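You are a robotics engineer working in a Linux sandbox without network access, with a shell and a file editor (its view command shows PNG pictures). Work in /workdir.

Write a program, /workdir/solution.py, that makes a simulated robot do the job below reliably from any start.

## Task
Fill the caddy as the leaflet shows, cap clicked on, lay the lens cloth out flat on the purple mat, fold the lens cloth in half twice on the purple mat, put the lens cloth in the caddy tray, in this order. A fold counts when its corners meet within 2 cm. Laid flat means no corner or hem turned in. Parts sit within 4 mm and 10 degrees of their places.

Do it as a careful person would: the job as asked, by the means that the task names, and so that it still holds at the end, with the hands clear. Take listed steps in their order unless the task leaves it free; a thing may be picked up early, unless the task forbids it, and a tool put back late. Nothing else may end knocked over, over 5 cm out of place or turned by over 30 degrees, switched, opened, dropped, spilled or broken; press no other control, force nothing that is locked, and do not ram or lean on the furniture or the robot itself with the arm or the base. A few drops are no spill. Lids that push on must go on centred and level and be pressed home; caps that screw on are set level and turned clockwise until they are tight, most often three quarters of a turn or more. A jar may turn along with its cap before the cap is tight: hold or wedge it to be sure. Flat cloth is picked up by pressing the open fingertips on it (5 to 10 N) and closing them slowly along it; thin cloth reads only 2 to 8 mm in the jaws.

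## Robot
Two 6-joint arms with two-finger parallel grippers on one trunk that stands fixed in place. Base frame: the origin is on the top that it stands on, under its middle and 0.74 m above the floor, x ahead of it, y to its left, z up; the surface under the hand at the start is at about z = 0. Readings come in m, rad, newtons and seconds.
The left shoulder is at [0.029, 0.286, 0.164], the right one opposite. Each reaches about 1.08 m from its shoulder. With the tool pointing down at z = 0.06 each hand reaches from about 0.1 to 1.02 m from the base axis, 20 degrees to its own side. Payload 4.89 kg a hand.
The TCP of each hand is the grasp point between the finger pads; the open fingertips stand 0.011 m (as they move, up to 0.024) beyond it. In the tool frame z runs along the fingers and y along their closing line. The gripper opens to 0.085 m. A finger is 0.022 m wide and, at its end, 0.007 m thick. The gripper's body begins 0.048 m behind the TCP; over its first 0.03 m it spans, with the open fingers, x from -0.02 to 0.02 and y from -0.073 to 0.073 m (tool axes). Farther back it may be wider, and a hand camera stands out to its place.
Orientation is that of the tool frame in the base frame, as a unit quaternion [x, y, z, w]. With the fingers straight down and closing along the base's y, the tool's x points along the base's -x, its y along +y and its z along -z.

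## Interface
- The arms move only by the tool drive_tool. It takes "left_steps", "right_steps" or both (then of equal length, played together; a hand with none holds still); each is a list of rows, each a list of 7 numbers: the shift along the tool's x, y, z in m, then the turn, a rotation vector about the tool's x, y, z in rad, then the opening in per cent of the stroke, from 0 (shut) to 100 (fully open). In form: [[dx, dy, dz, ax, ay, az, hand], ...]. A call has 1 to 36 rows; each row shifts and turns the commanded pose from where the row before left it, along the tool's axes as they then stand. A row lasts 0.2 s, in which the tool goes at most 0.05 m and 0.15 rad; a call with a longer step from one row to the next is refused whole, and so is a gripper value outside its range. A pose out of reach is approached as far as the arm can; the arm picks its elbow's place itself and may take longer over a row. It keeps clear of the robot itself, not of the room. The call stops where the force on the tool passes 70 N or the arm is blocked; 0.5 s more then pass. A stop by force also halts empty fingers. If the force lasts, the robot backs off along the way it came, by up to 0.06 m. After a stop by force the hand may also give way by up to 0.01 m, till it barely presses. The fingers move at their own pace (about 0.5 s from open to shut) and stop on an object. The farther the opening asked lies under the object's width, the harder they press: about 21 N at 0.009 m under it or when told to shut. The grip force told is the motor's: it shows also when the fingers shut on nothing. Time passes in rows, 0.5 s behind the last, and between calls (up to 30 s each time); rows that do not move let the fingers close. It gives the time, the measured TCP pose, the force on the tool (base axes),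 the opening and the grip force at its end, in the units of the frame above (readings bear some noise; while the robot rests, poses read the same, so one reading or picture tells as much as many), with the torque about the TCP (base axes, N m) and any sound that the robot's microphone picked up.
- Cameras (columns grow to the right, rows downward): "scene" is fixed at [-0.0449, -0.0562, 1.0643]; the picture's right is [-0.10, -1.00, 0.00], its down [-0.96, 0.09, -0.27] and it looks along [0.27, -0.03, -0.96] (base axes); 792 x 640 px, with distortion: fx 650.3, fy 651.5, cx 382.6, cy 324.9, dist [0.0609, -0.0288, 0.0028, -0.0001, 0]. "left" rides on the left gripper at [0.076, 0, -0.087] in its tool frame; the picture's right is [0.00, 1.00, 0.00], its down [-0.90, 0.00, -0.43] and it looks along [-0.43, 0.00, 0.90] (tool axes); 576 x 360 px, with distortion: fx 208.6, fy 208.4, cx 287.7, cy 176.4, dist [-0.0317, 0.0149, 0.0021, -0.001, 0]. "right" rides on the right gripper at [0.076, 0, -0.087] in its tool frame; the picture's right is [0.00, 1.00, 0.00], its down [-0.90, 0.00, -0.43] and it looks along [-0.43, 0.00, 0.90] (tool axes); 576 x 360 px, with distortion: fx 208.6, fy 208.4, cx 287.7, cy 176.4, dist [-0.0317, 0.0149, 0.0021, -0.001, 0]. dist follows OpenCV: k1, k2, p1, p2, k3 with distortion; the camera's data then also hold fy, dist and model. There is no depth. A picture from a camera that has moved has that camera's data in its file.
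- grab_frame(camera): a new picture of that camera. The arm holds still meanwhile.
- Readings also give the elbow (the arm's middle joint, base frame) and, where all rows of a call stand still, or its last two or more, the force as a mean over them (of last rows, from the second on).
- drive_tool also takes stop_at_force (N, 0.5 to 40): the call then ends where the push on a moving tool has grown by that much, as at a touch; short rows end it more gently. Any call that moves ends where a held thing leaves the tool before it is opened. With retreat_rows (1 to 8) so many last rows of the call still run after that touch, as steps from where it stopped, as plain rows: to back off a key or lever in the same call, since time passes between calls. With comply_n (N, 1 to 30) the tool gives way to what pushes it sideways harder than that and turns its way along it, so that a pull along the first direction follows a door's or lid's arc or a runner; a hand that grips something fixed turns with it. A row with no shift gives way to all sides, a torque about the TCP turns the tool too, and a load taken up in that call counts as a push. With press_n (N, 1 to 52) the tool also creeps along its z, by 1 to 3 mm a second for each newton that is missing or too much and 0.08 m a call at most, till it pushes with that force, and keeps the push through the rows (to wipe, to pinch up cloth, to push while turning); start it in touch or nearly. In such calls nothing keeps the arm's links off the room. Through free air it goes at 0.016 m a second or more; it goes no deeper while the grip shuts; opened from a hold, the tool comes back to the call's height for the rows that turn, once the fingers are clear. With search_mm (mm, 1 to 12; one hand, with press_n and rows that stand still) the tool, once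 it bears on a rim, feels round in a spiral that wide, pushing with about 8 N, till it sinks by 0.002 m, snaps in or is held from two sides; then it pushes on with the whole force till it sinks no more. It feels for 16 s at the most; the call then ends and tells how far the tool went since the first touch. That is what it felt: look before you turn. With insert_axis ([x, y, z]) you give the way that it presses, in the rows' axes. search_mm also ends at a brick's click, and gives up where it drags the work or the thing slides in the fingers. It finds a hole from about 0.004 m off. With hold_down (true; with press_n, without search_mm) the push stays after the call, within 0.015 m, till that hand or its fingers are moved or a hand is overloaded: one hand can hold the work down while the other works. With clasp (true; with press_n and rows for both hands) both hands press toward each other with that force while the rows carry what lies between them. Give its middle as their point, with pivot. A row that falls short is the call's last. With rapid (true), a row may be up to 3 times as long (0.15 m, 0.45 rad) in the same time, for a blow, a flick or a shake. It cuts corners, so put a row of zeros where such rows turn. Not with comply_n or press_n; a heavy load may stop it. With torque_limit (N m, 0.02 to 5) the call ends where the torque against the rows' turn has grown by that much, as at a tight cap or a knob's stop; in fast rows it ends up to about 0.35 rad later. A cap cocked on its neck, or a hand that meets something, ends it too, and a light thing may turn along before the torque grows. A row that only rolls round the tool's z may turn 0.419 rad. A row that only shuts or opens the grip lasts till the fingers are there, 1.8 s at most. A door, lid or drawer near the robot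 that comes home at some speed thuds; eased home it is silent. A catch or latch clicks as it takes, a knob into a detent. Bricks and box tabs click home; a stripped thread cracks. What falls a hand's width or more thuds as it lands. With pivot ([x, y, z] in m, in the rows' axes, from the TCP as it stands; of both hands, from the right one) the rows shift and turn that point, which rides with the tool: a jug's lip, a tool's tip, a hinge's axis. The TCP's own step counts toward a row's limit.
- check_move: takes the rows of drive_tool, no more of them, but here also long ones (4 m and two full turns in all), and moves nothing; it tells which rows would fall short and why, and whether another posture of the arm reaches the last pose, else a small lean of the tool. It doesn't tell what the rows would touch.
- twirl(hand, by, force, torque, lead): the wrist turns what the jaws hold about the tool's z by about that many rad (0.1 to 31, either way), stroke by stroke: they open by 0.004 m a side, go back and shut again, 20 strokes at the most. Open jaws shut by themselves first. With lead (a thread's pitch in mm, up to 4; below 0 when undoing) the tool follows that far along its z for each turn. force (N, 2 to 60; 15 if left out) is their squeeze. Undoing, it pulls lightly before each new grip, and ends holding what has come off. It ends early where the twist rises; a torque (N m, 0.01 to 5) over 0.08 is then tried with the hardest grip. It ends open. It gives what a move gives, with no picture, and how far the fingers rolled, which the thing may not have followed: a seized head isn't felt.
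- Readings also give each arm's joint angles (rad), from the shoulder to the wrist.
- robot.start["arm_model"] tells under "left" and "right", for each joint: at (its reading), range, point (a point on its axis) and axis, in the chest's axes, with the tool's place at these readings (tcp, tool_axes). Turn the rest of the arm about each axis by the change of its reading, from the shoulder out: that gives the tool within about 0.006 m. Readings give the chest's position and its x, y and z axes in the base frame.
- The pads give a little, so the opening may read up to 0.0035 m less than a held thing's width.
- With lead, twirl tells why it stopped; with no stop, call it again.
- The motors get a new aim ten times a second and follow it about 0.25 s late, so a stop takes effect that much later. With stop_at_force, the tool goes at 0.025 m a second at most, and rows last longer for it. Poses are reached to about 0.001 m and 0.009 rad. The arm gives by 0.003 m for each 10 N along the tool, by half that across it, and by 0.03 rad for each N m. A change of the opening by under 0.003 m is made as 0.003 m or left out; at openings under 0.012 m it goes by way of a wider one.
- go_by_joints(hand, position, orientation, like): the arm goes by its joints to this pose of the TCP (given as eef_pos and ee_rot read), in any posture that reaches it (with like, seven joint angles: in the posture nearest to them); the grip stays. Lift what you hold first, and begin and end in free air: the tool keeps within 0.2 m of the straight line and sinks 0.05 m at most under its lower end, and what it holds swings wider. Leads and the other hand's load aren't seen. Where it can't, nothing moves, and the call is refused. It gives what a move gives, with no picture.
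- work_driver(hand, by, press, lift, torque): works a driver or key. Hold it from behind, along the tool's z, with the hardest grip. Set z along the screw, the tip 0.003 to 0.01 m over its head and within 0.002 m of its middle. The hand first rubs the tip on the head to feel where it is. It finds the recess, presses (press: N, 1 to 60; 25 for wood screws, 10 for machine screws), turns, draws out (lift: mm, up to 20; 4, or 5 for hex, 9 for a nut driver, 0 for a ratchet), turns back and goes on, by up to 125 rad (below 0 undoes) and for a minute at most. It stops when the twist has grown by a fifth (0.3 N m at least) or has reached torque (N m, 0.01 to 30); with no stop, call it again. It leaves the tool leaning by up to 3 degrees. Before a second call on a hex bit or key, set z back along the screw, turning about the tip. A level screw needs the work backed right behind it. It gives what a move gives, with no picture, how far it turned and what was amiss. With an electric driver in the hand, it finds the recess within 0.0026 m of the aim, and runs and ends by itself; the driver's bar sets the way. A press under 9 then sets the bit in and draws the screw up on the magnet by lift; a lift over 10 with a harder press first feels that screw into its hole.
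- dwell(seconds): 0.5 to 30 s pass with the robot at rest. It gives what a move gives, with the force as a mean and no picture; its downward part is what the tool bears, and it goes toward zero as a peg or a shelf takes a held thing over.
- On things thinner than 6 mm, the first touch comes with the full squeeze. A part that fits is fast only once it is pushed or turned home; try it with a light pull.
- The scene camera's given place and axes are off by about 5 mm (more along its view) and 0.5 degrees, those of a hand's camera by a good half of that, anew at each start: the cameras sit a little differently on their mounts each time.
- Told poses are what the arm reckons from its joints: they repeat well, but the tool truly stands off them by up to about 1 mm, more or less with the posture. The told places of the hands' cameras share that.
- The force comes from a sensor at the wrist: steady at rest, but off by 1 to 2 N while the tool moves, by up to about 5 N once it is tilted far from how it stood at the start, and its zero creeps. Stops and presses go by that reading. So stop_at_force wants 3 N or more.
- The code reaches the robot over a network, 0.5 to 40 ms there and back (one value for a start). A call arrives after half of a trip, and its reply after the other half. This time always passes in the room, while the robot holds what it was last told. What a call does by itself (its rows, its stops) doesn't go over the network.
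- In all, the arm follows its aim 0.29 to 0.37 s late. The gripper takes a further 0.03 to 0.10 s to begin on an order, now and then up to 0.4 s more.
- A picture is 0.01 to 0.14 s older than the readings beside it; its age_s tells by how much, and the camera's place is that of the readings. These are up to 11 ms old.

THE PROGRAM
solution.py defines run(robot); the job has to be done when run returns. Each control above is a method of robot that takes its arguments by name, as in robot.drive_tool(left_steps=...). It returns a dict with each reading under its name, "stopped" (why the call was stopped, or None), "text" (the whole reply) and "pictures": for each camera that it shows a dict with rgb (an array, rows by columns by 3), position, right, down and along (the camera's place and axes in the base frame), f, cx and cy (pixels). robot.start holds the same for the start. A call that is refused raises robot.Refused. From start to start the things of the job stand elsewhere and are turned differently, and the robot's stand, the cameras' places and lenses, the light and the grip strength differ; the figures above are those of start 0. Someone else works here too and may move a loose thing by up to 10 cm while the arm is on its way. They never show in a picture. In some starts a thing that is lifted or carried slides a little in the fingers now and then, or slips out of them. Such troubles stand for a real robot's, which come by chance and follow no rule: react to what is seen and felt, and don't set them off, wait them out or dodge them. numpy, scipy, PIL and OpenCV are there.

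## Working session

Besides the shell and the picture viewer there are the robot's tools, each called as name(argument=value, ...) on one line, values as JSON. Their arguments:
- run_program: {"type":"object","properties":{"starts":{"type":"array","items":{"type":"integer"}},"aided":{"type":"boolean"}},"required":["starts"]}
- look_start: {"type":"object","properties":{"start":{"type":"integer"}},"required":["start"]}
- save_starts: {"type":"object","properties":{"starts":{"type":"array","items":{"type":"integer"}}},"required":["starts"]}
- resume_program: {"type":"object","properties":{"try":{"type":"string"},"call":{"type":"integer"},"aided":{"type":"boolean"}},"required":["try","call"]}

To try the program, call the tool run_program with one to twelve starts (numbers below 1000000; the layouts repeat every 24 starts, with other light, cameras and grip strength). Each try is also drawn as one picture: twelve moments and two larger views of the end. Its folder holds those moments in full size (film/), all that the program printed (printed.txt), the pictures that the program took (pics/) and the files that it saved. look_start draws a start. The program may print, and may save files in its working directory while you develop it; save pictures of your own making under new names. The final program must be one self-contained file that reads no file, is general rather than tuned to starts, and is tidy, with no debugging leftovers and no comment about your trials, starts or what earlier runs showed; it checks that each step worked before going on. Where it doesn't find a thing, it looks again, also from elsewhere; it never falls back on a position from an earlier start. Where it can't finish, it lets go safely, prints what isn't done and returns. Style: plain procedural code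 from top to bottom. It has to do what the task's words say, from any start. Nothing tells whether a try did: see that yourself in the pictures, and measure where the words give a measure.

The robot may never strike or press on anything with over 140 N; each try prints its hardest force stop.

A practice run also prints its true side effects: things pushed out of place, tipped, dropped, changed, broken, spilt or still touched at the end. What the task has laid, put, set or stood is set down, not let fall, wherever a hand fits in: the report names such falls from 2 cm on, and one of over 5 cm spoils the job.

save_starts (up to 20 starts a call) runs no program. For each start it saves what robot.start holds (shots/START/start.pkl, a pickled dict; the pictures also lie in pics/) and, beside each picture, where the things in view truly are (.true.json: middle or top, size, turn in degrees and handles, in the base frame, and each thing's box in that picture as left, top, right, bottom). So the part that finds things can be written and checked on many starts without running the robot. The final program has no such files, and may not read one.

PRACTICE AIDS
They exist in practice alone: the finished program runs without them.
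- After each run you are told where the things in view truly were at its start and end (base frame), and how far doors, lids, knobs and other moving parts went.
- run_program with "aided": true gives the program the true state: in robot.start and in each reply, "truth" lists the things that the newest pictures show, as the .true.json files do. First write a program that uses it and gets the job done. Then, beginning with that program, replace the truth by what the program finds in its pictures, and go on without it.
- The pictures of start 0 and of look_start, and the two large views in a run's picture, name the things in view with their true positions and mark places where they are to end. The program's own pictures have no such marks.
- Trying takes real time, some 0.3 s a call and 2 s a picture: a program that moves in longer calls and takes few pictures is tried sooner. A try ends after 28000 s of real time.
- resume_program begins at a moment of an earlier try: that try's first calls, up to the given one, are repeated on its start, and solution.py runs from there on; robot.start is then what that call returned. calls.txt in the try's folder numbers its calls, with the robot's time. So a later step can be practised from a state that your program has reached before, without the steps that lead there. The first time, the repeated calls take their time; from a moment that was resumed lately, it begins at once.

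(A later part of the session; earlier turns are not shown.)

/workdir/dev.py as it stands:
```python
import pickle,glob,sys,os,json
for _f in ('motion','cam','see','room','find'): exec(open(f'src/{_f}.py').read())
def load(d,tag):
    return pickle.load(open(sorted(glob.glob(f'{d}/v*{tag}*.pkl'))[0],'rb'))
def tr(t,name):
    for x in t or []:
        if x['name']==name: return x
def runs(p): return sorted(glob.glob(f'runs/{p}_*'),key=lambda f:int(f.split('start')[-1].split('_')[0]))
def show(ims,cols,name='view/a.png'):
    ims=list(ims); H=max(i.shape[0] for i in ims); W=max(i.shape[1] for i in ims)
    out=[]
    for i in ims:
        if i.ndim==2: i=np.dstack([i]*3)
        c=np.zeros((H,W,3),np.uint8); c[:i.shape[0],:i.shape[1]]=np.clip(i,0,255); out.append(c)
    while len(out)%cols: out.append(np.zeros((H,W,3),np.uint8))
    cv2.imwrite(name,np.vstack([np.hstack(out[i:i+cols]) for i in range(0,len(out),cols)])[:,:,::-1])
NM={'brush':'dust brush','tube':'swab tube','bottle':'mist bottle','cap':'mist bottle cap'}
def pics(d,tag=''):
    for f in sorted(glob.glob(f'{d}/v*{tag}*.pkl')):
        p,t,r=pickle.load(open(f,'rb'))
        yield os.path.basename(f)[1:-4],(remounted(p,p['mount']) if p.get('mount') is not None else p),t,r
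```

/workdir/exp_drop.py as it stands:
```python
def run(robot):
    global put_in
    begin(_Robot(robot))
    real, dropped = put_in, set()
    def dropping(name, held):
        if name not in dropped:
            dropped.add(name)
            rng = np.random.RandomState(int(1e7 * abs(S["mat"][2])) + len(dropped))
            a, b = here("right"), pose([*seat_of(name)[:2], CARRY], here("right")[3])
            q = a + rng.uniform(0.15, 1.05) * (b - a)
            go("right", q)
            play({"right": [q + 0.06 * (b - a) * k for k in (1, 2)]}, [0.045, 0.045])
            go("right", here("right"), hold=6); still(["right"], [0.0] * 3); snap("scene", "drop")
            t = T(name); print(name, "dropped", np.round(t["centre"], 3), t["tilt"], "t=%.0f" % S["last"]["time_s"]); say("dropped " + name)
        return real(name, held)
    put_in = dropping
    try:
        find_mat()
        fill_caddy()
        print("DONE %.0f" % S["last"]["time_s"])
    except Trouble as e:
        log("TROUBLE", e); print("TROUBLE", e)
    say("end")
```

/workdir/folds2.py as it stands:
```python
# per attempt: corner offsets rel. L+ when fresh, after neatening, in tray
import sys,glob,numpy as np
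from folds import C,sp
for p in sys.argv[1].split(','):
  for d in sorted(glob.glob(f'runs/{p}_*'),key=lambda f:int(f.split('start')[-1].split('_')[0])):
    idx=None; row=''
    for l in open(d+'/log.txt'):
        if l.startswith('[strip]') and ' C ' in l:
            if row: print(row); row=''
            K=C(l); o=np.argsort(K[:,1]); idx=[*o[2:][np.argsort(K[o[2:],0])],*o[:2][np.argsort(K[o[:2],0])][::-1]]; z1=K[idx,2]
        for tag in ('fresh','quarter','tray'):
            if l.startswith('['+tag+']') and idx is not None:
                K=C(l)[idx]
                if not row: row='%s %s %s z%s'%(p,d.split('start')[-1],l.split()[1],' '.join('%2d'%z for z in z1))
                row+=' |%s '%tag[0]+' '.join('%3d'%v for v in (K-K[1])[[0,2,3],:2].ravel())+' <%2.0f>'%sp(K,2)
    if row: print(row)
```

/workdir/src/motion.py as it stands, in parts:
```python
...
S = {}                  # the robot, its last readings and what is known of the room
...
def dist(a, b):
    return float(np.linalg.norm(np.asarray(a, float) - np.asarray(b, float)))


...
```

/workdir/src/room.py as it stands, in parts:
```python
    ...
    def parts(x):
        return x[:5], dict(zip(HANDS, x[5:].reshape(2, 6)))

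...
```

```bash
cd /workdir && python3 folds2.py 051,039,038; python3 st.py 051 | cut -c1-330; ls src_bak_0330 >/dev/null; grep -n -A22 "^def carry_and_lay" runs/051_start85/solution.py | tail -12; grep -n "on_mat(-0.0[0-9]*, -0.0" runs/051_start85/solution.py
```

```text
051 75 #264 z 6  7  3 11 |f -11   0 -13   0 -11 -10 <15> |q  -8  -2 -12   2 -10  -9 <13>
051 75 #451 z 5  3  3  5 |f  -8  -4  -5  -6  -5 -11 <12> |q  -8  -4  -4  -3  -5  -9 <10> |t  -7  -2  -3  -3  -3  -9 < 9>
051 77 #295 z 7  3  8  9 |f  -6  -4   4 -10  -5 -14 <15> |q  -3  -7   2  -7  -6 -13 <14> |t  -2 -10   1  -5  -7 -12 <14>
051 78 #240 z 7  3  3 13 |f   2   0   8  -1   4 -11 <12> |q   3  -1   8  -1   5 -11 <12> |t   3  -4   7   0   2 -14 <15>
051 80 #213 z 7  3 15 15 |f   0   2  -1  -9  -6  -3 <11> |q   1  -4   0  -8  -5  -4 < 8> |t  -1  -3  -2 -11  -6  -6 <11>
051 81 #299 z12 15  4  6 |f  -3   6   0  14   0   1 <14> |q  -3   6  -2  14   0   1 <14> |t  -3   2  -2  10   0  -3 <13>
051 82 #310 z10 10  7 11 |f   5  -2  -2  -2  -3  -5 < 9> |q  -3   8  -9   7 -10   3 <11>
051 82 #487 z15  9  3 15 |f -10   1  -5   1  -9  -4 <10> |q -13  -1  -6   3  -9  -2 <13>
051 84 #223 z11  3  6  7 |f  -7  -2  -4  -1 -11  -7 <13> |q  -7  -2  -4  -1 -10  -7 <12> |t  -4  -1  -4  -2 -11 -10 <15>
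051 85 #239 z 5  3  4 11 |f  -4   3  -1   0 -11 -37 <41> |q  -4   2   0   0 -10 -37 <39> |t  -3   2   0   0  -7 -34 <36>
051 86 #249 z 5  3  5 11 |f   1  -2  10  -7   7 -23 <24> |q   3  -5   8  -4   3 -18 <18> |t   2  -2   7  -3   5 -16 <17>
051 87 #244 z 8  5  9 10 |f -10  -6 -69  34 -88  39 <96>
051 87 #493 z13  3  3  6 |f -16  -8   2  -4  -2 -11 <18> |q -14  -9   2  -5  -1 -14 <17> |t -15  -8   2  -5   0 -15 <17>
051 89 #244 z 7  3  9  9 |f -10   0   3  -1  -2 -13 <15> |q  -8   1   3  -1  -1 -14 <17> |t  -7   1   2   0  -3 -14 <16>
039 56 #236 z 5  3 10 10 |q -11  -5  -9 -14  -9  -5 <17> |t -11 -19   1 -15   0  -5 <22>
039 57 #213 z 6  6  8 10 |q  -6   0   5  -3  -3  -6 <11> |t  -2  -5   5  -2  -3  -6 < 9>
039 61 #224 z 5  3  7 12 |q  -9   4   1  -3   7 -24 <32> |t  -4  -9   0  -1   4 -19 <19>
039 68 #259 z 8  8  4 13 |q  -8  -9  -6  -2   1 -16 <16> |t  -7 -14  -5  -2   2 -15 <16>
039 69 #207 z16  3  3  5 |q -19  -9 -12   0 -14  -5 <21>
039 69 #381 z26 15 11 20 |q -25   8  49 -28   6 -57 <82>
039 69 #563 z14  6 18 10 |q -16  -6  -9 -16 -17  -4 <18>
039 70 #217 z12  9  6  6 |q -12  -3   4  -3   5 -10 <18>
039 70 #377 z 8  8  3  5 |q  -5   2   1  -1 -13 -43 <46> |t   1 -13   1   4  -4 -11 <17>
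039 71 #229 z 6  3  3 14 |q -24   4  -8   0 -11  -3 <24>
039 71 #472 z 7  3  8  9 |q   0  -5   5  -2   1 -11 <11> |t   6 -19   4  -2   1 -13 <20>
039 72 #242 z 5  3  5  6 |q -13  -2  -4   1  -2  -9 <13> |t -12 -10  -1  -1   0 -10 <16>
039 74 #369 z20 18  3 11 |q -25  25 -91 -32  51 -31 <142>
039 74 #520 z10  3  3  9 |q  -8  -7 -10  -2  -3 -13 <13> |t  -9  -7 -11  -1  -6 -11 <13>
039 76 #191 z 5  3  4  5 |q  -3   2 -14  -4 -16 -14 <21> |t   6 -17  -5  -2  -2 -17 <19>
039 79 #274 z 9  3  5  7 |q  -3   1  12  -1   2 -10 <15> |t   9 -18  10  -1  -1  -9 <20>
039 88 #266 z 7  3 15 14 |q  -9  -3  -9 -38  -6  -1 <39> |t  -8 -13  -2 -42  -3  -2 <42>
038 53 #394 z 5  3  7 18 |q   1  -3   4  -2  -6  -9 <12> |t   6 -12   1  -1  -8 -10 <14>
038 54 #247 z 6  5  3 13 |q  -8  -3  -1  -1  -2 -13 <13> |t  -3  -5  -1  -1  -3 -12 <12>
038 62 #361 z10 11 10  8 |q  -9 -22  61 -25  56 -36 <70>
038 63 #252 z 7  6 11 10 |q -12  -2  -5  -1  -4  -9 <12> |t  -5 -10  -9  -2  -8 -12 <14>
038 65 #259 z 8  3  3  5 |q -12  -3  -7  -4 -15 -11 <19>
038 65 #449 z10 13  5  6 |q   7  -1  64 -28  49 -36 <70>
038 66 #343 z 9  7  3  7 |q  -1  -4   2  -2  -3  -8 < 9> |t   3  -2   1   1  -5  -3 < 8>
038 67 #253 z 8  3  3 16 |q  -5   2   3  -3 -12 -29 <32>
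75: cap@137 .30 | .37 | .48 | .58 | .87 v' .95 ^' 1.00 < .99 ^' .98 v' .99 FOLD@406 s(0.,0.) s(5.,5.) s(7.5,8.) .49 FOLD@490 .24 TRAY .25 <13.5> .25 .31 | .43 | .79 v' .85 ^' .89 v' .87 ^' .91 v' .87 | .97 v' .98 ^' .99 FOLD@817 s(0.,0.) s(6.,7.) s(6.5,8.) .49 FOLD@897 .25 TRAY .25 <10.3> TRAY <9.5> end@994
77: cap@118 .30 | .32 | .55 | .84 v' .95 > .97 < 1.00 FOLD@340 .50 .34 | .93 v' .99 > .98 ^' 1.00 FOLD@502 s(0.,0.) s(9.,6.) .49 FOLD@558 .25 TRAY .25 <14.3> TRAY <13.9> end@670
78: cap@119 .27 | .53 | .86 < .94 v 1.00 ^' 1.01 | .96 v' 1.00 FOLD@364 s(0.,0.) s(6.5,7.) s(8.,6.5) .50 FOLD@444 .24 TRAY .24 <12.1> TRAY <14.9> end@558
80: cap@117 .26 | .52 | .89 > .97 ^' .99 < .99 FOLD@314 s(0.,0.) s(6.5,6.5) s(7.,8.) .49 FOLD@396 .23 TRAY .24 <8.0> TRAY <11.2> end@494
81: cap@113 .25 | .33 | .31 | .41 | .79 v' .91 ^' .93 v' .99 < 1.00 ^' .99 v 1.00 | .94 v' 1.00 FOLD@478 s(-12.,0.) s(8.5,5.5) .49 FOLD@551 .25 TRAY .25 <14.1> TRAY <13.2> end@666
82: cap@196 .32 | .41 | .54 | .73 | .82 ^ .87 v' .97 < .99 ^ .98 v' .99 ^' 1.01 FOLD@509 s(0.,0.) s(5.5,4.) s(8.,8.) .49 FOLD@587 .24 TRAY .25 <11.4> .25 .32 | .41 | .44 | .88 v' .98 > 1.00 ^' 1.00 FOLD@869 s(0.,0.) s(4.,0.) s(7.5,3.5) s(8.5,8.) .49 FOLD@971 .24 TRAY .24 <13.0> .24 .37 TROUBLE end@1059
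83: TROUBLE the brush was not found end@146
84: cap@119 .32 | .37 | .41 | .93 ^' .99 > 1.00 FOLD@323 s(0.,0.) s(6.,7.5) s(8.5,8.5) .49 FOLD@403 .25 TRAY .24 <12.2> TRAY <14.9> end@498
85: cap@162 .23 | .57 | .81 v' .82 ^' .93 v' .92 ^' 1.00 FOLD@366 s(0.,0.) s(7.5,5.5) s(7.5,7.5) .49 FOLD@447 .24 TRAY .24 <39.5> TRAY <36.2> end@541
86: cap@117 .24 | .36 | .40 | .56 | .95 < 1.00 | .97 v' 1.00 FOLD@390 s(0.,0.) s(7.,7.) .49 FOLD@452 .24 TRAY .24 <18.2> TRAY <16.8> end@546
87: cap@169 .31 | .36 | .66 | .82 v' .91 ^' .98 v' .99 FOLD@397 s(0.,0.) s(3.,7.5) s(7.,8.5) .48 FOLD@474 .28 .28 .28 | .40 | .68 | .77 <' .86 > .87 < .87 > .98 v' 1.00 < .98 > .99 < .98 < .97 > .98 v' 1.00 | .89 v' .90 ^' .98 v .99 < 1.00 FOLD@915 s(0.,0.) s(7.,7.) .49 FOLD@978 .24 TRAY .25 <16.6> TRAY <17.3> end@1082
89: cap@138 .28 | .50 | .78 v' .86 ^' .96 v' .96 ^' .98 v' .97 ^' 1.00 v' 1.01 FOLD@382 s(0.,-12.4) s(6.,10.5) .50 FOLD@445 .23 TRAY .24 <16.6> TRAY <15.5> end@558
1508-    move_pair({h: at_height(q, 0.17) for h, q in held.items()}, stand(0.17, 0.17), step=0.02, hold=2)
1509-    say("hang")
1510-    move_pair(stand(0.17, 0.15), stand(0.02, 0.05), stand(0.0, TOUCH + 0.005), step=0.015)
1511-    say("laid")
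1512-    release(HANDS)
1513-    S["trail"] = -drag
1514-
1515-
1516-def fold_on(goals, opening, crease, drag):
1517-    """Pinch both ends of a fold line and fold the cloth on it; tells whether both hands got hold."""
1518-    come_over(goals, opening)
1519-    if not pinch(goals, opening, 2):
1580:    return fold_on(goals, 0.036, on_mat(-0.02, -0.01), way(S["mat"][2] - np.pi / 2))
```

```bash
cd /workdir
cat folds.py | head -12; cat > f1.py <<'E'
# attempts: pictures after fold 1 (last view_edge + view_cloth), truth corners [U+,L+,L-,U-], outcome offsets
exec(open('dev.py').read()); exec(open('src/parts.py').read()); exec(open('src/cloth.py').read()); exec(open('src/fold.py').read())
def log(*a): pass
def attempts(prefixes):
    for p in prefixes.split(','):
        for d in runs(p):
            st=sorted(glob.glob(d+'/state_*.pkl'),key=lambda f:int(f.split('_')[-1][:-4]))[-1]; S.update(pickle.load(open(st,'rb')))
            P=[(n,q,tr(t,'lens cloth')) for n,q,t,r in pics(d) if any(k in n for k in ('view_edge','view_cloth','far','side'))]
            for i in range(1,len(P)-2):
                if 'view_edge' in P[i][0] and 'view_cloth' in P[i+1][0] and 'view_cloth' in P[i+2][0] and P[i+1][2] and 0.4<P[i+1][2]['lies_open']<0.6 and P[i+2][2]['lies_open']<0.36:
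                    K=np.array(P[i+1][2]['own_corners'])*1000; o=np.argsort(K[:,1]); idx=[*o[2:][np.argsort(K[o[2:],0])],*o[:2][np.argsort(K[o[:2],0])][::-1]]
                    j=i
                    while 'view_edge' in P[j][0]: j-=1
                    Q=np.array(P[i+2][2]['own_corners'])[idx]*1000
                    yield dict(id=p+'_'+d.split('start')[-1],edge=P[i][1],above=P[i+1][1],K=K[idx],Q=Q,flat=np.array(P[j][2]['own_corners'])[idx]*1000,after=[x for x in P[i+2:i+5]],mat=S['mat'].copy())
if __name__=='__main__':
    A=list(attempts('038,039,051,066')); pickle.dump(A,open('/tmp/att.pkl','wb'))
    for k,a in enumerate(A):
        K,Q=a['K'],a['Q']; sp=max(dist(x[:2],y[:2]) for x in Q for y in Q)
        print('%2d %s'%(k,a['id']),'flat z','%2d %2d %2d %2d'%tuple(a['flat'][:,2]),'| f1 z %2d %2d %2d %2d'%tuple(K[:,2]),'U-L +(%3d %3d) -(%3d %3d)'%(*(K[0]-K[1])[:2],*(K[3]-K[2])[:2]),'| q',' '.join('%3d'%v for v in (Q-Q[1])[[0,2,3],:2].ravel()),'<%d>'%sp)
E
python3 f1.py
```

```text
# folds.py PREFIXES: per fold attempt, corner offsets after fold 1 and fold 2
import sys,glob,re,numpy as np
def C(l): return np.array([[int(v) for v in c.split()] for c in l.split(' C ')[1].split(' open')[0].split(', ')])
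def attempts(d):
    out=[]; cur=None; lack=None
    for l in open(d+'/log.txt'):
        if l.startswith('   area') and float(l.split()[1])>0.9: lack=l.split(None,1)[1].strip()
        if l.startswith('[strip]') and ' C ' in l: cur={'one':C(l),'lack':lack}
        if l.startswith('[quarter]') and cur: cur['two']=C(l); out.append(cur)
        if l.startswith('[tray]') and out: out[-1]['tray']=C(l)
    for a in out:
        K=a['one']; o=np.argsort(K[:,1])
 0 038_53 flat z  3  6  8 14 | f1 z  5  3  7 18 U-L +( -4  -2) -(-13   8) | q   1  -3   4  -2  -6  -9 <12>
 1 038_54 flat z  3  3 19  3 | f1 z  6  5  3 13 U-L +( -9  -3) -( -4   2) | q  -8  -3  -1  -1  -2 -13 <13>
 2 038_62 flat z  3  7  3  3 | f1 z 10 11 10  8 U-L +(-15 -25) -( -6   5) | q  -9 -22  61 -25  56 -36 <70>
 3 038_63 flat z  3  8  3  6 | f1 z  7  6 11 10 U-L +( -9  -2) -( -4   0) | q -12  -2  -5  -1  -4  -9 <12>
 4 038_65 flat z  5 17 10  3 | f1 z  8  3  3  5 U-L +( -8  -4) -( -5   3) | q -12  -3  -7  -4 -15 -11 <18>
 5 038_65 flat z  3  7  3  3 | f1 z 10 13  5  6 U-L +( -4  -7) -( -7   4) | q   7  -1  64 -28  49 -36 <69>
 6 038_66 flat z  6  3  7  3 | f1 z  9  7  3  7 U-L +( -2  -2) -( -6   2) | q  -1  -4   2  -2  -3  -8 <8>
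 7 038_67 flat z  8 14  3 14 | f1 z  8  3  3 16 U-L +( -7  -1) -(-10  11) | q  -5   2   3  -3 -12 -29 <31>
 8 039_56 flat z  3  3  3  3 | f1 z  5  3 10 10 U-L +( -5  -4) -( -2   9) | q -11  -5  -9 -14  -9  -5 <16>
 9 039_57 flat z  4  3  3  7 | f1 z  6  6  8 10 U-L +( -4  -3) -( -7   4) | q  -6   0   5  -3  -3  -6 <11>
10 039_61 flat z  3  3  6  3 | f1 z  5  3  7 12 U-L +(-10   1) -( -6   3) | q  -9   4   1  -3   7 -24 <32>
11 039_68 flat z  5  3  4  5 | f1 z  8  8  4 13 U-L +( -7  -4) -( -5   0) | q  -8  -9  -6  -2   1 -16 <16>
12 039_69 flat z 14  5  4  3 | f1 z 16  3  3  5 U-L +(-18 -11) -( -7   2) | q -19  -9 -12   0 -14  -5 <21>
13 039_69 flat z  8 10  5 13 | f1 z 26 15 11 20 U-L +(-10   4) -(-17  13) | q -25   8  49 -28   6 -57 <82>
14 039_69 flat z 11  3  5 11 | f1 z 14  6 18 10 U-L +(-13  -4) -( -7   2) | q -16  -6  -9 -16 -17  -4 <18>
15 039_70 flat z  7  5  3  3 | f1 z 12  9  6  6 U-L +( -8  -4) -( -8  -2) | q -12  -3   4  -3   5 -10 <18>
16 039_70 flat z  3  3  9  3 | f1 z  8  8  3  5 U-L +( -9   3) -( -5   6) | q  -5   2   1  -1 -13 -43 <45>
17 039_71 flat z  3  6  3 10 | f1 z  6  3  3 14 U-L +( -6  -5) -( -6   5) | q -24   4  -8   0 -11  -3 <24>
18 039_71 flat z  3 10  3  3 | f1 z  7  3  8  9 U-L +( -9   1) -(-10   7) | q   0  -5   5  -2   1 -11 <11>
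19 039_72 flat z  3  3  3  3 | f1 z  5  3  5  6 U-L +( -8  -5) -( -5   1) | q -13  -2  -4   1  -2  -9 <13>
20 039_74 flat z  3  3  5  6 | f1 z 20 18  3 11 U-L +(-12 -12) -( -4   7) | q -25  25 -91 -32  51 -31 <142>
21 039_74 flat z  8 17 14  3 | f1 z 10  3  3  9 U-L +( -7  -4) -( -8   3) | q  -8  -7 -10  -2  -3 -13 <13>
22 039_76 flat z  3  7  3  4 | f1 z  5  3  4  5 U-L +(-12   5) -( -2   7) | q  -3   2 -14  -4 -16 -14 <21>
23 039_79 flat z  3 12  3  5 | f1 z  9  3  5  7 U-L +( -6  -3) -( -8   4) | q  -3   1  12  -1   2 -10 <15>
24 039_88 flat z  6  5  3  3 | f1 z  7  3 15 14 U-L +( -4  -7) -( -2  -2) | q  -9  -3  -9 -38  -6  -1 <39>
25 051_75 flat z  3  3  8  7 | f1 z  6  7  3 11 U-L +( -9  -3) -( -8   0) | q -11   0 -13   0 -11 -10 <14>
26 051_75 flat z  3  7  8  3 | f1 z  5  3  3  5 U-L +( -6  -4) -( -3   5) | q  -8  -4  -5  -6  -5 -11 <12>
27 051_77 flat z  6  6  5  3 | f1 z 19 21 30 18 U-L +( -5  -2) -(-14   3) | q -37 167  17 180 -52 193 <199>
28 051_77 flat z  3 14  8  4 | f1 z  7  3  8  9 U-L +( -6  -4) -( -9   0) | q  -6  -4   4 -10  -5 -14 <14>
29 051_78 flat z  3  3 10  8 | f1 z  7  3  3 13 U-L +( -3  -3) -( -6   4) | q   2   0   8  -1   4 -11 <11>
30 051_80 flat z  3  8  3  3 | f1 z  7  3 15 15 U-L +( -6  -9) -( -2  -1) | q   0   2  -1  -9  -6  -3 <11>
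31 051_81 flat z  3  6  3  3 | f1 z 12 15  4  6 U-L +( -1   0) -( -5   3) | q  -3   6   0  14   0   1 <14>
32 051_82 flat z  3  3  3 10 | f1 z 10 10  7 11 U-L +( -2   2) -( -4   4) | q   5  -2  -2  -2  -3  -5 <8>
33 051_82 flat z  6  3  5 10 | f1 z 15  9  3 15 U-L +( -4   1) -(-10   4) | q -10   1  -5   1  -9  -4 <10>
34 051_84 flat z  8 11  3  5 | f1 z 11  3  6  7 U-L +( -6  -4) -( -6   1) | q  -7  -2  -4  -1 -11  -7 <13>
35 051_85 flat z  3  3  9  3 | f1 z  5  3  4 11 U-L +( -8  -1) -( -6   2) | q  -4   3  -1   0 -11 -37 <40>
36 051_86 flat z  3  5  5  5 | f1 z  5  3  5 11 U-L +( -4   2) -( -5   5) | q   1  -2  10  -7   7 -23 <24>
37 051_87 flat z  4  3  3  4 | f1 z  8  5  9 10 U-L +(-10  -3) -( -3  -2) | q -10  -6 -69  34 -88  39 <96>
38 051_87 flat z 10  4  6  3 | f1 z 13  3  3  6 U-L +(-14 -12) -( -5   3) | q -16  -8   2  -4  -2 -11 <18>
39 051_89 flat z  4  3  3  3 | f1 z  7  3  9  9 U-L +(-13   4) -( -6   4) | q -10   0   3  -1  -2 -13 <15>
40 066_90 flat z  3  4  3  5 | f1 z  6 12 17 15 U-L +( -5  -9) -( -3  -4) | q  -5  -9 -16 -48  -8  -9 <50>
41 066_91 flat z  3  6  5 11 | f1 z  5  3  7 16 U-L +( -5  -2) -(-10   2) | q -10  -2  -1  -2 -18 -16 <24>
42 066_92 flat z  4  3  5  3 | f1 z  6  4  3  5 U-L +( -9  -6) -( -4  -2) | q  -5 -12  -5  -3  -6 -33 <33>
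43 066_93 flat z  4  7  3  5 | f1 z  8  3  9  9 U-L +(-10  -3) -( -6  -2) | q -14  -6 -21  -9 -16  -7 <22>
44 066_93 flat z 12  3 17  3 | f1 z 15  6  3  9 U-L +(-12  -3) -( -6   2) | q -13  -5  -6  -8  -8 -18 <19>
45 066_94 flat z  3  3  3  7 | f1 z  5  9 15 17 U-L +(-13  -6) -(  0  -1) | q -22  -3 -17   0  -6  -6 <22>
46 066_95 flat z  4  5  9  5 | f1 z  8  3  3  7 U-L +(-10  -1) -( -8   5) | q -12  -1  -8   1  -8  -9 <12>
47 066_96 flat z  3  3  3  3 | f1 z  5  4  9  8 U-L +( -4 -14) -( -6  -2) | q -18  -9  -5  -4 -20  -9 <21>
48 066_96 flat z  9  7  8  3 | f1 z 11  3  3  7 U-L +( -6  -4) -( -8   3) | q -11  -6  -1  -2 -36 -17 <39>
49 066_98 flat z  9  3 17  3 | f1 z 16 11  3  5 U-L +( -2   3) -( -7   2) | q   2  -4  83  -9  75 -47 <88>
50 066_99 flat z  8  3  3  3 | f1 z 10  5  3  5 U-L +( -9   4) -( -8   6) | q -10  -2   4  -2  -5 -12 <14>
51 066_100 flat z  3  3  3  8 | f1 z  6  3 14 14 U-L +( -3  -9) -( -3  -7) | q   7 -21 -10  -1   0 -17 <26>
52 066_100 flat z  3  7  3  3 | f1 z  5  3  7  6 U-L +( -9  -4) -( -7   3) | q -15  -3  -2  -1  -6  -9 <15>
53 066_101 flat z 11  3  5 10 | f1 z 15 14  3 15 U-L +( -7  -1) -( -6   5) | q  71 -27 -22 -13  80 -23 <102>
54 066_101 flat z  3 11  5  3 | f1 z  7  3  3  5 U-L +(-10 -11) -( -9  16) | q -23  -3   7  -5   2 -33 <39>
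55 066_102 flat z  5  8  3 12 | f1 z 10  3 10 15 U-L +( -8  -6) -( -7   5) | q  -7 -10   0  -2  -8 -11 <13>
```

```bash
cd /workdir; wc -l src/*.py; cat src/fold.py
```

```text
   47 src/cam.py
  465 src/cloth.py
   59 src/dbg.py
   12 src/exp.py
  209 src/find.py
  215 src/fold.py
   46 src/head.py
  258 src/motion.py
  349 src/parts.py
  173 src/room.py
  119 src/see.py
 1952 total
# ---------------------------------------------------------------- folding

HALF = 0.137            # width of the cloth folded evenly, as it is seen from its open edge
STRIP = 0.009           # the lower layer is left this much longer, so that it can be pinched


def view_edge(spot, inward):
    """A slanting picture of the cloth's edge at this spot, from outside."""
    S["tag"] = S.get("tag") or "view_edge"
    return view_from(pose([*(spot + 0.045 * inward), 0.1], angle_of(inward), 0.3 * inward))


def hem_inset(pic, spot, inward):
    """How far inside the edge at this spot an upper layer's hem casts its line of shadow, or None."""
    depths, run = np.arange(-0.012, 0.06, 0.0005), np.arange(-0.024, 0.025, 0.002)
    r, g, _ = channels(pic, 0.5)
    mask, darkest, inset = yellow(pic), 0.08, None
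    for slope in np.arange(-0.2, 0.21, 0.05):
        grid = spot + (depths[:, None, None] + slope * run[:, None]) * inward + run[:, None] * across(inward)
        light = np.log(from_above(pic, r + g, grid, 0.004) + 1).mean(1)
        cloth = from_above(pic, mask, grid, 0.004).mean(1) > 0.5
        shadow = (ndimage.grey_closing(light, 11) - light) * (np.cumsum(cloth) > 4)
        if shadow.max() > darkest:
            darkest, inset = shadow.max(), depths[shadow.argmax()] - depths[cloth.argmax()]
    return inset


def carry_and_lay(crease, drag):
    """Lift the cloth by its fold line, and lay it down briskly, which keeps its layers taut, the line at that place."""
    held = {h: here(h) for h in HANDS}
    a, b = (q[:2] for q in held.values())
    turn = wrap(2 * (angle_of(across(drag)) - angle_of(a - b))) / 2
    spin = np.array([0, 0, turn])

    def stand(back, z):
        return {h: pose([*(crease - back * drag + placed(spin, q[:2] - (a + b) / 2)), z], q[3] + turn, placed(spin, q[4:]))
                for h, q in held.items()}

    move_pair({h: at_height(q, 0.17) for h, q in held.items()}, stand(0.22, 0.17), step=0.02, hold=2)
    say("hang")
    move_pair(stand(0.18, 0.15), stand(0.03, 0.05), stand(0.0, TOUCH + 0.006), step=0.049)
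    say("laid")
    release(HANDS)
    S["trail"] = -drag


def fold_on(goals, opening, crease, drag):
    """Pinch both ends of a fold line and fold the cloth on it; tells whether both hands got hold."""
    come_over(goals, opening)
    if not pinch(goals, opening, 2):
        drive({h: [shifted(h, [0, 0, -0.015])] for h in HANDS})
        release(HANDS)
        return False
    say("held")
    carry_and_lay(crease, drag)
    return True


def first_fold(line):
    """Fold the flat cloth on the line between the middles of its side hems, the crease toward the robot."""
    c = corners_of(line)
    ends = dict(zip(("right", "left"), crossing(line, (c[0] + c[1]) / 2, (c[2] + c[3]) / 2)))
    u = unit(ends["left"] - ends["right"])
    goals = {h: pose([*(ends[h] - SIDE[h] * 0.011 * u), TOUCH], angle_of(-u)) for h in HANDS}
    return fold_on(goals, 0.036, on_mat(-0.075, 0.02), way(S["mat"][2] + np.pi))


def set_strip():
    """Slide the upper layer till an even strip of the lower one shows at the open edge; gives the outline, or None."""
    inward = way(S["mat"][2] + np.pi)
    edge = on_mat(0.055, 0.02)
    for _ in range(6):
        pic = view_edge(edge, inward)
        line = cloth_outline(pic)
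        if line is None:
            return None
        c = corners_of(line)
        if not (0.25 < dist(c[1], c[2]) < 0.3 and 0.033 < area_of(line) < 0.046):
            return None
        edge, inward = (c[1] + c[2]) / 2, across(unit(c[2] - c[1]))
        sections = [crossing(line, spot, spot + inward) for spot in (edge + side * 0.075 * across(inward) for side in (1, -1))]
        strips = [hem_inset(pic, hem, inward) or (0.0 if dist(hem, crease) < HALF + 0.006 else 2 * (HALF - dist(hem, crease)))
                  for hem, crease in sections]
        log("strips", np.round(1000 * np.array(strips), 1), "widths", [round(1000 * dist(*s), 1) for s in sections]); say("strip")
        if abs(np.mean(strips) - STRIP) < 0.002 and abs(strips[0] - strips[1]) < 0.005:
            return line
        pulls = np.clip(STRIP - np.array(strips), -0.025, 0.025)
        spots = [crease - 0.04 * inward if np.mean(pulls) > 0 else hem + (strip + 0.025) * inward
                 for (hem, crease), strip in zip(sections, strips)]
        goals = {h: pose([*spot, TOUCH + 0.002], angle_of(-inward)) for h, spot in zip(("right", "left"), spots)}
        if not draw_along(goals, {h: pull * inward for h, pull in zip(goals, pulls)}, 3, 0.004):
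            return None
    return None


def second_fold(line):
    """Fold the doubled cloth across, held by its crease and by the lower layer's strip; the new crease toward the caddy."""
    above = view_cloth()
    if above is None:
        return False
    c = corners_of(above)
    inward = across(unit(c[2] - c[1]))
    spine = [np.mean(crossing(above, spot, spot + across(inward)), axis=0)
             for spot in (c[1] + c[2]) / 2 + np.arange(0.02, 0.12, 0.015)[:, None] * inward]
    hem, crease = crossing(line, np.mean(spine[:4], axis=0), np.mean(spine[3:], axis=0))
    log("spine", np.round(1000 * np.array(spine)[:, 1], 1), np.round(1000 * hem, 1), np.round(1000 * crease, 1))
    inward = unit(crease - hem)
    goals = {"left": leaning_on(hem, angle_of(inward), inward, 0.45),
             "right": leaning_on(crease - 0.01 * inward, angle_of(-inward), -inward, 0.2)}
    travel("right", at_height(goals["right"], 0.14), 0.14)
    return fold_on(goals, 0.036, on_mat(-0.02, -0.06), way(S["mat"][2] - np.pi / 2))


def quartered(line, slack):
    """Whether the outline is a quarter of the flat cloth, as it is only when the layers cover each other."""
    c = corners_of(line)
    spans = [span for k in (0, 1) for span in spans_of(line, np.roll(c, -k, 0), (0.2, 0.8))]
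    log("spans", np.round(1000 * np.array(spans)))
    return 0.122 - slack < min(spans) and max(spans) < 0.1435 + slack


def folded_well(slack):
    """The outline of the cloth if its corners meet, judged by its size and by the top layer's hems; else None."""
    view_cloth()
    say("quarter"); log("SPREAD %.1f" % spread_of())
    line = cloth_outline(S["above"], 0.007)
    if line is None or not quartered(line, slack):
        return None
    corner, back, right = corners_of(line)[2], way(S["mat"][2] + np.pi), way(S["mat"][2] - np.pi / 2)
    for inward, along, most in ((back, right, 0.0147), (right, back, 0.012)):
        spot = corner + 0.028 * along
        S["tag"] = "side"
        inset = hem_inset(view_edge(spot, inward), spot, inward)
        log("inset", inset)
        if inset is not None and inset > most + slack:
            return None
    return line


# ---------------------------------------------------------------- into the tray

def scooping(edge, inward, heading, depth, opening, z=0.0025):
    """The pose, fingers leaning inward, that has the outer one's tip this far under the cloth's edge."""
    return on_outer_finger(at(edge + depth * inward, z), heading, inward, 0.7, opening)


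def scoop(hand, crease):
    """Slip one finger under the folded cloth's crease and shut the other on it, so that all layers are held."""
    travel(hand, scooping(*crease, -0.013, 0.02, 0.006), 0.12, grip=0.02)
    go(hand, scooping(*crease, -0.012, 0.02), scooping(*crease, 0.014, 0.02), step=0.006)
    openings = [0.02, 0.016, 0.012, 0.012]
    play({hand: [scooping(*crease, 0.014, opening) for opening in openings[1:]]}, openings[:-1])
    go(hand, scooping(*crease, 0.014, 0.006), grip=0.0, hold=1)
    go(hand, shifted(hand, [0, 0, 0.02]), hold=1)
    say("gripped")
    return has_cloth(hand)


def into_tray(line):
    """Draw the folded cloth by its last crease over the caddy's rim and into the tray; gives the hand that did, or None."""
    if not find_caddy(S["above"], 0.25):
        search_caddy()
    c = corners_of(line)
    edge, far = crossing(line, (c[0] + c[1]) / 2, (c[2] + c[3]) / 2)
    inward = unit(far - edge)
    for hand, flip in (("right", 0), ("right", 1), ("left", 1), ("left", 0)):
        crease = (edge, inward, angle_of(-across(inward)) + np.pi * flip)
        route = [pose([*(edge - 0.02 * inward), 0.06], crease[2])]
        route += [pose([*placed(S["caddy"], TRAY + [0.0, y]), z], S["caddy"][2] + np.pi * flip)
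                  for y, z in ((0.11, 0.075), (-0.05, 0.065), (-0.058, TOUCH + 0.008))]
        park(OTHER[hand])
        if not shortfall({hand: route_to(hand, scooping(*crease, -0.02, 0.02), 0.12) + route}):
            break
    else:
        raise Trouble("the caddy tray is out of reach")
    gripped = scoop(hand, crease)
    if gripped:
        go(hand, *route, step=0.012)
    release([hand])
    return hand if gripped else None


def in_tray(hand, slack):
    """Whether all of the cloth lies in the caddy's tray, still folded."""
    travel(hand, pose([*placed(S["caddy"], [0.03, 0.0]), 0.2], S["caddy"][2]), 0.2, grip=STROKE)
    S["tag"] = "in_tray"
    pic = look(hand)
    find_caddy(pic, 0.25)
    line = cloth_outline(pic, 0.012)
    say("tray"); log("SPREAD %.1f" % spread_of())
    return line is not None and over_tray(line, -0.003).all() and quartered(line, slack + 0.01)


def fold_and_stow(slack):
    """One attempt, from the cloth drawn out on the mat; tells whether it ended folded in the tray."""
    if not first_fold(lay_flat()):
        return False
    if (line := set_strip()) is not None and second_fold(line):
        for _ in range(3):
            if (line := folded_well(slack)) is None:
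                break
            if hand := into_tray(line):
                if in_tray(hand, slack):
                    return True
                draw_out()
                return False
    unfold()
    return False


def stow_cloth():
    """Lay the cloth flat, fold it twice and put it in the tray; a fold that comes out badly is begun anew."""
    draw_out()
    if not any(fold_and_stow(0.001 * max(0, attempt - 2)) for attempt in range(12)):
        raise Trouble("the lens cloth could not be folded and put in the tray")
```

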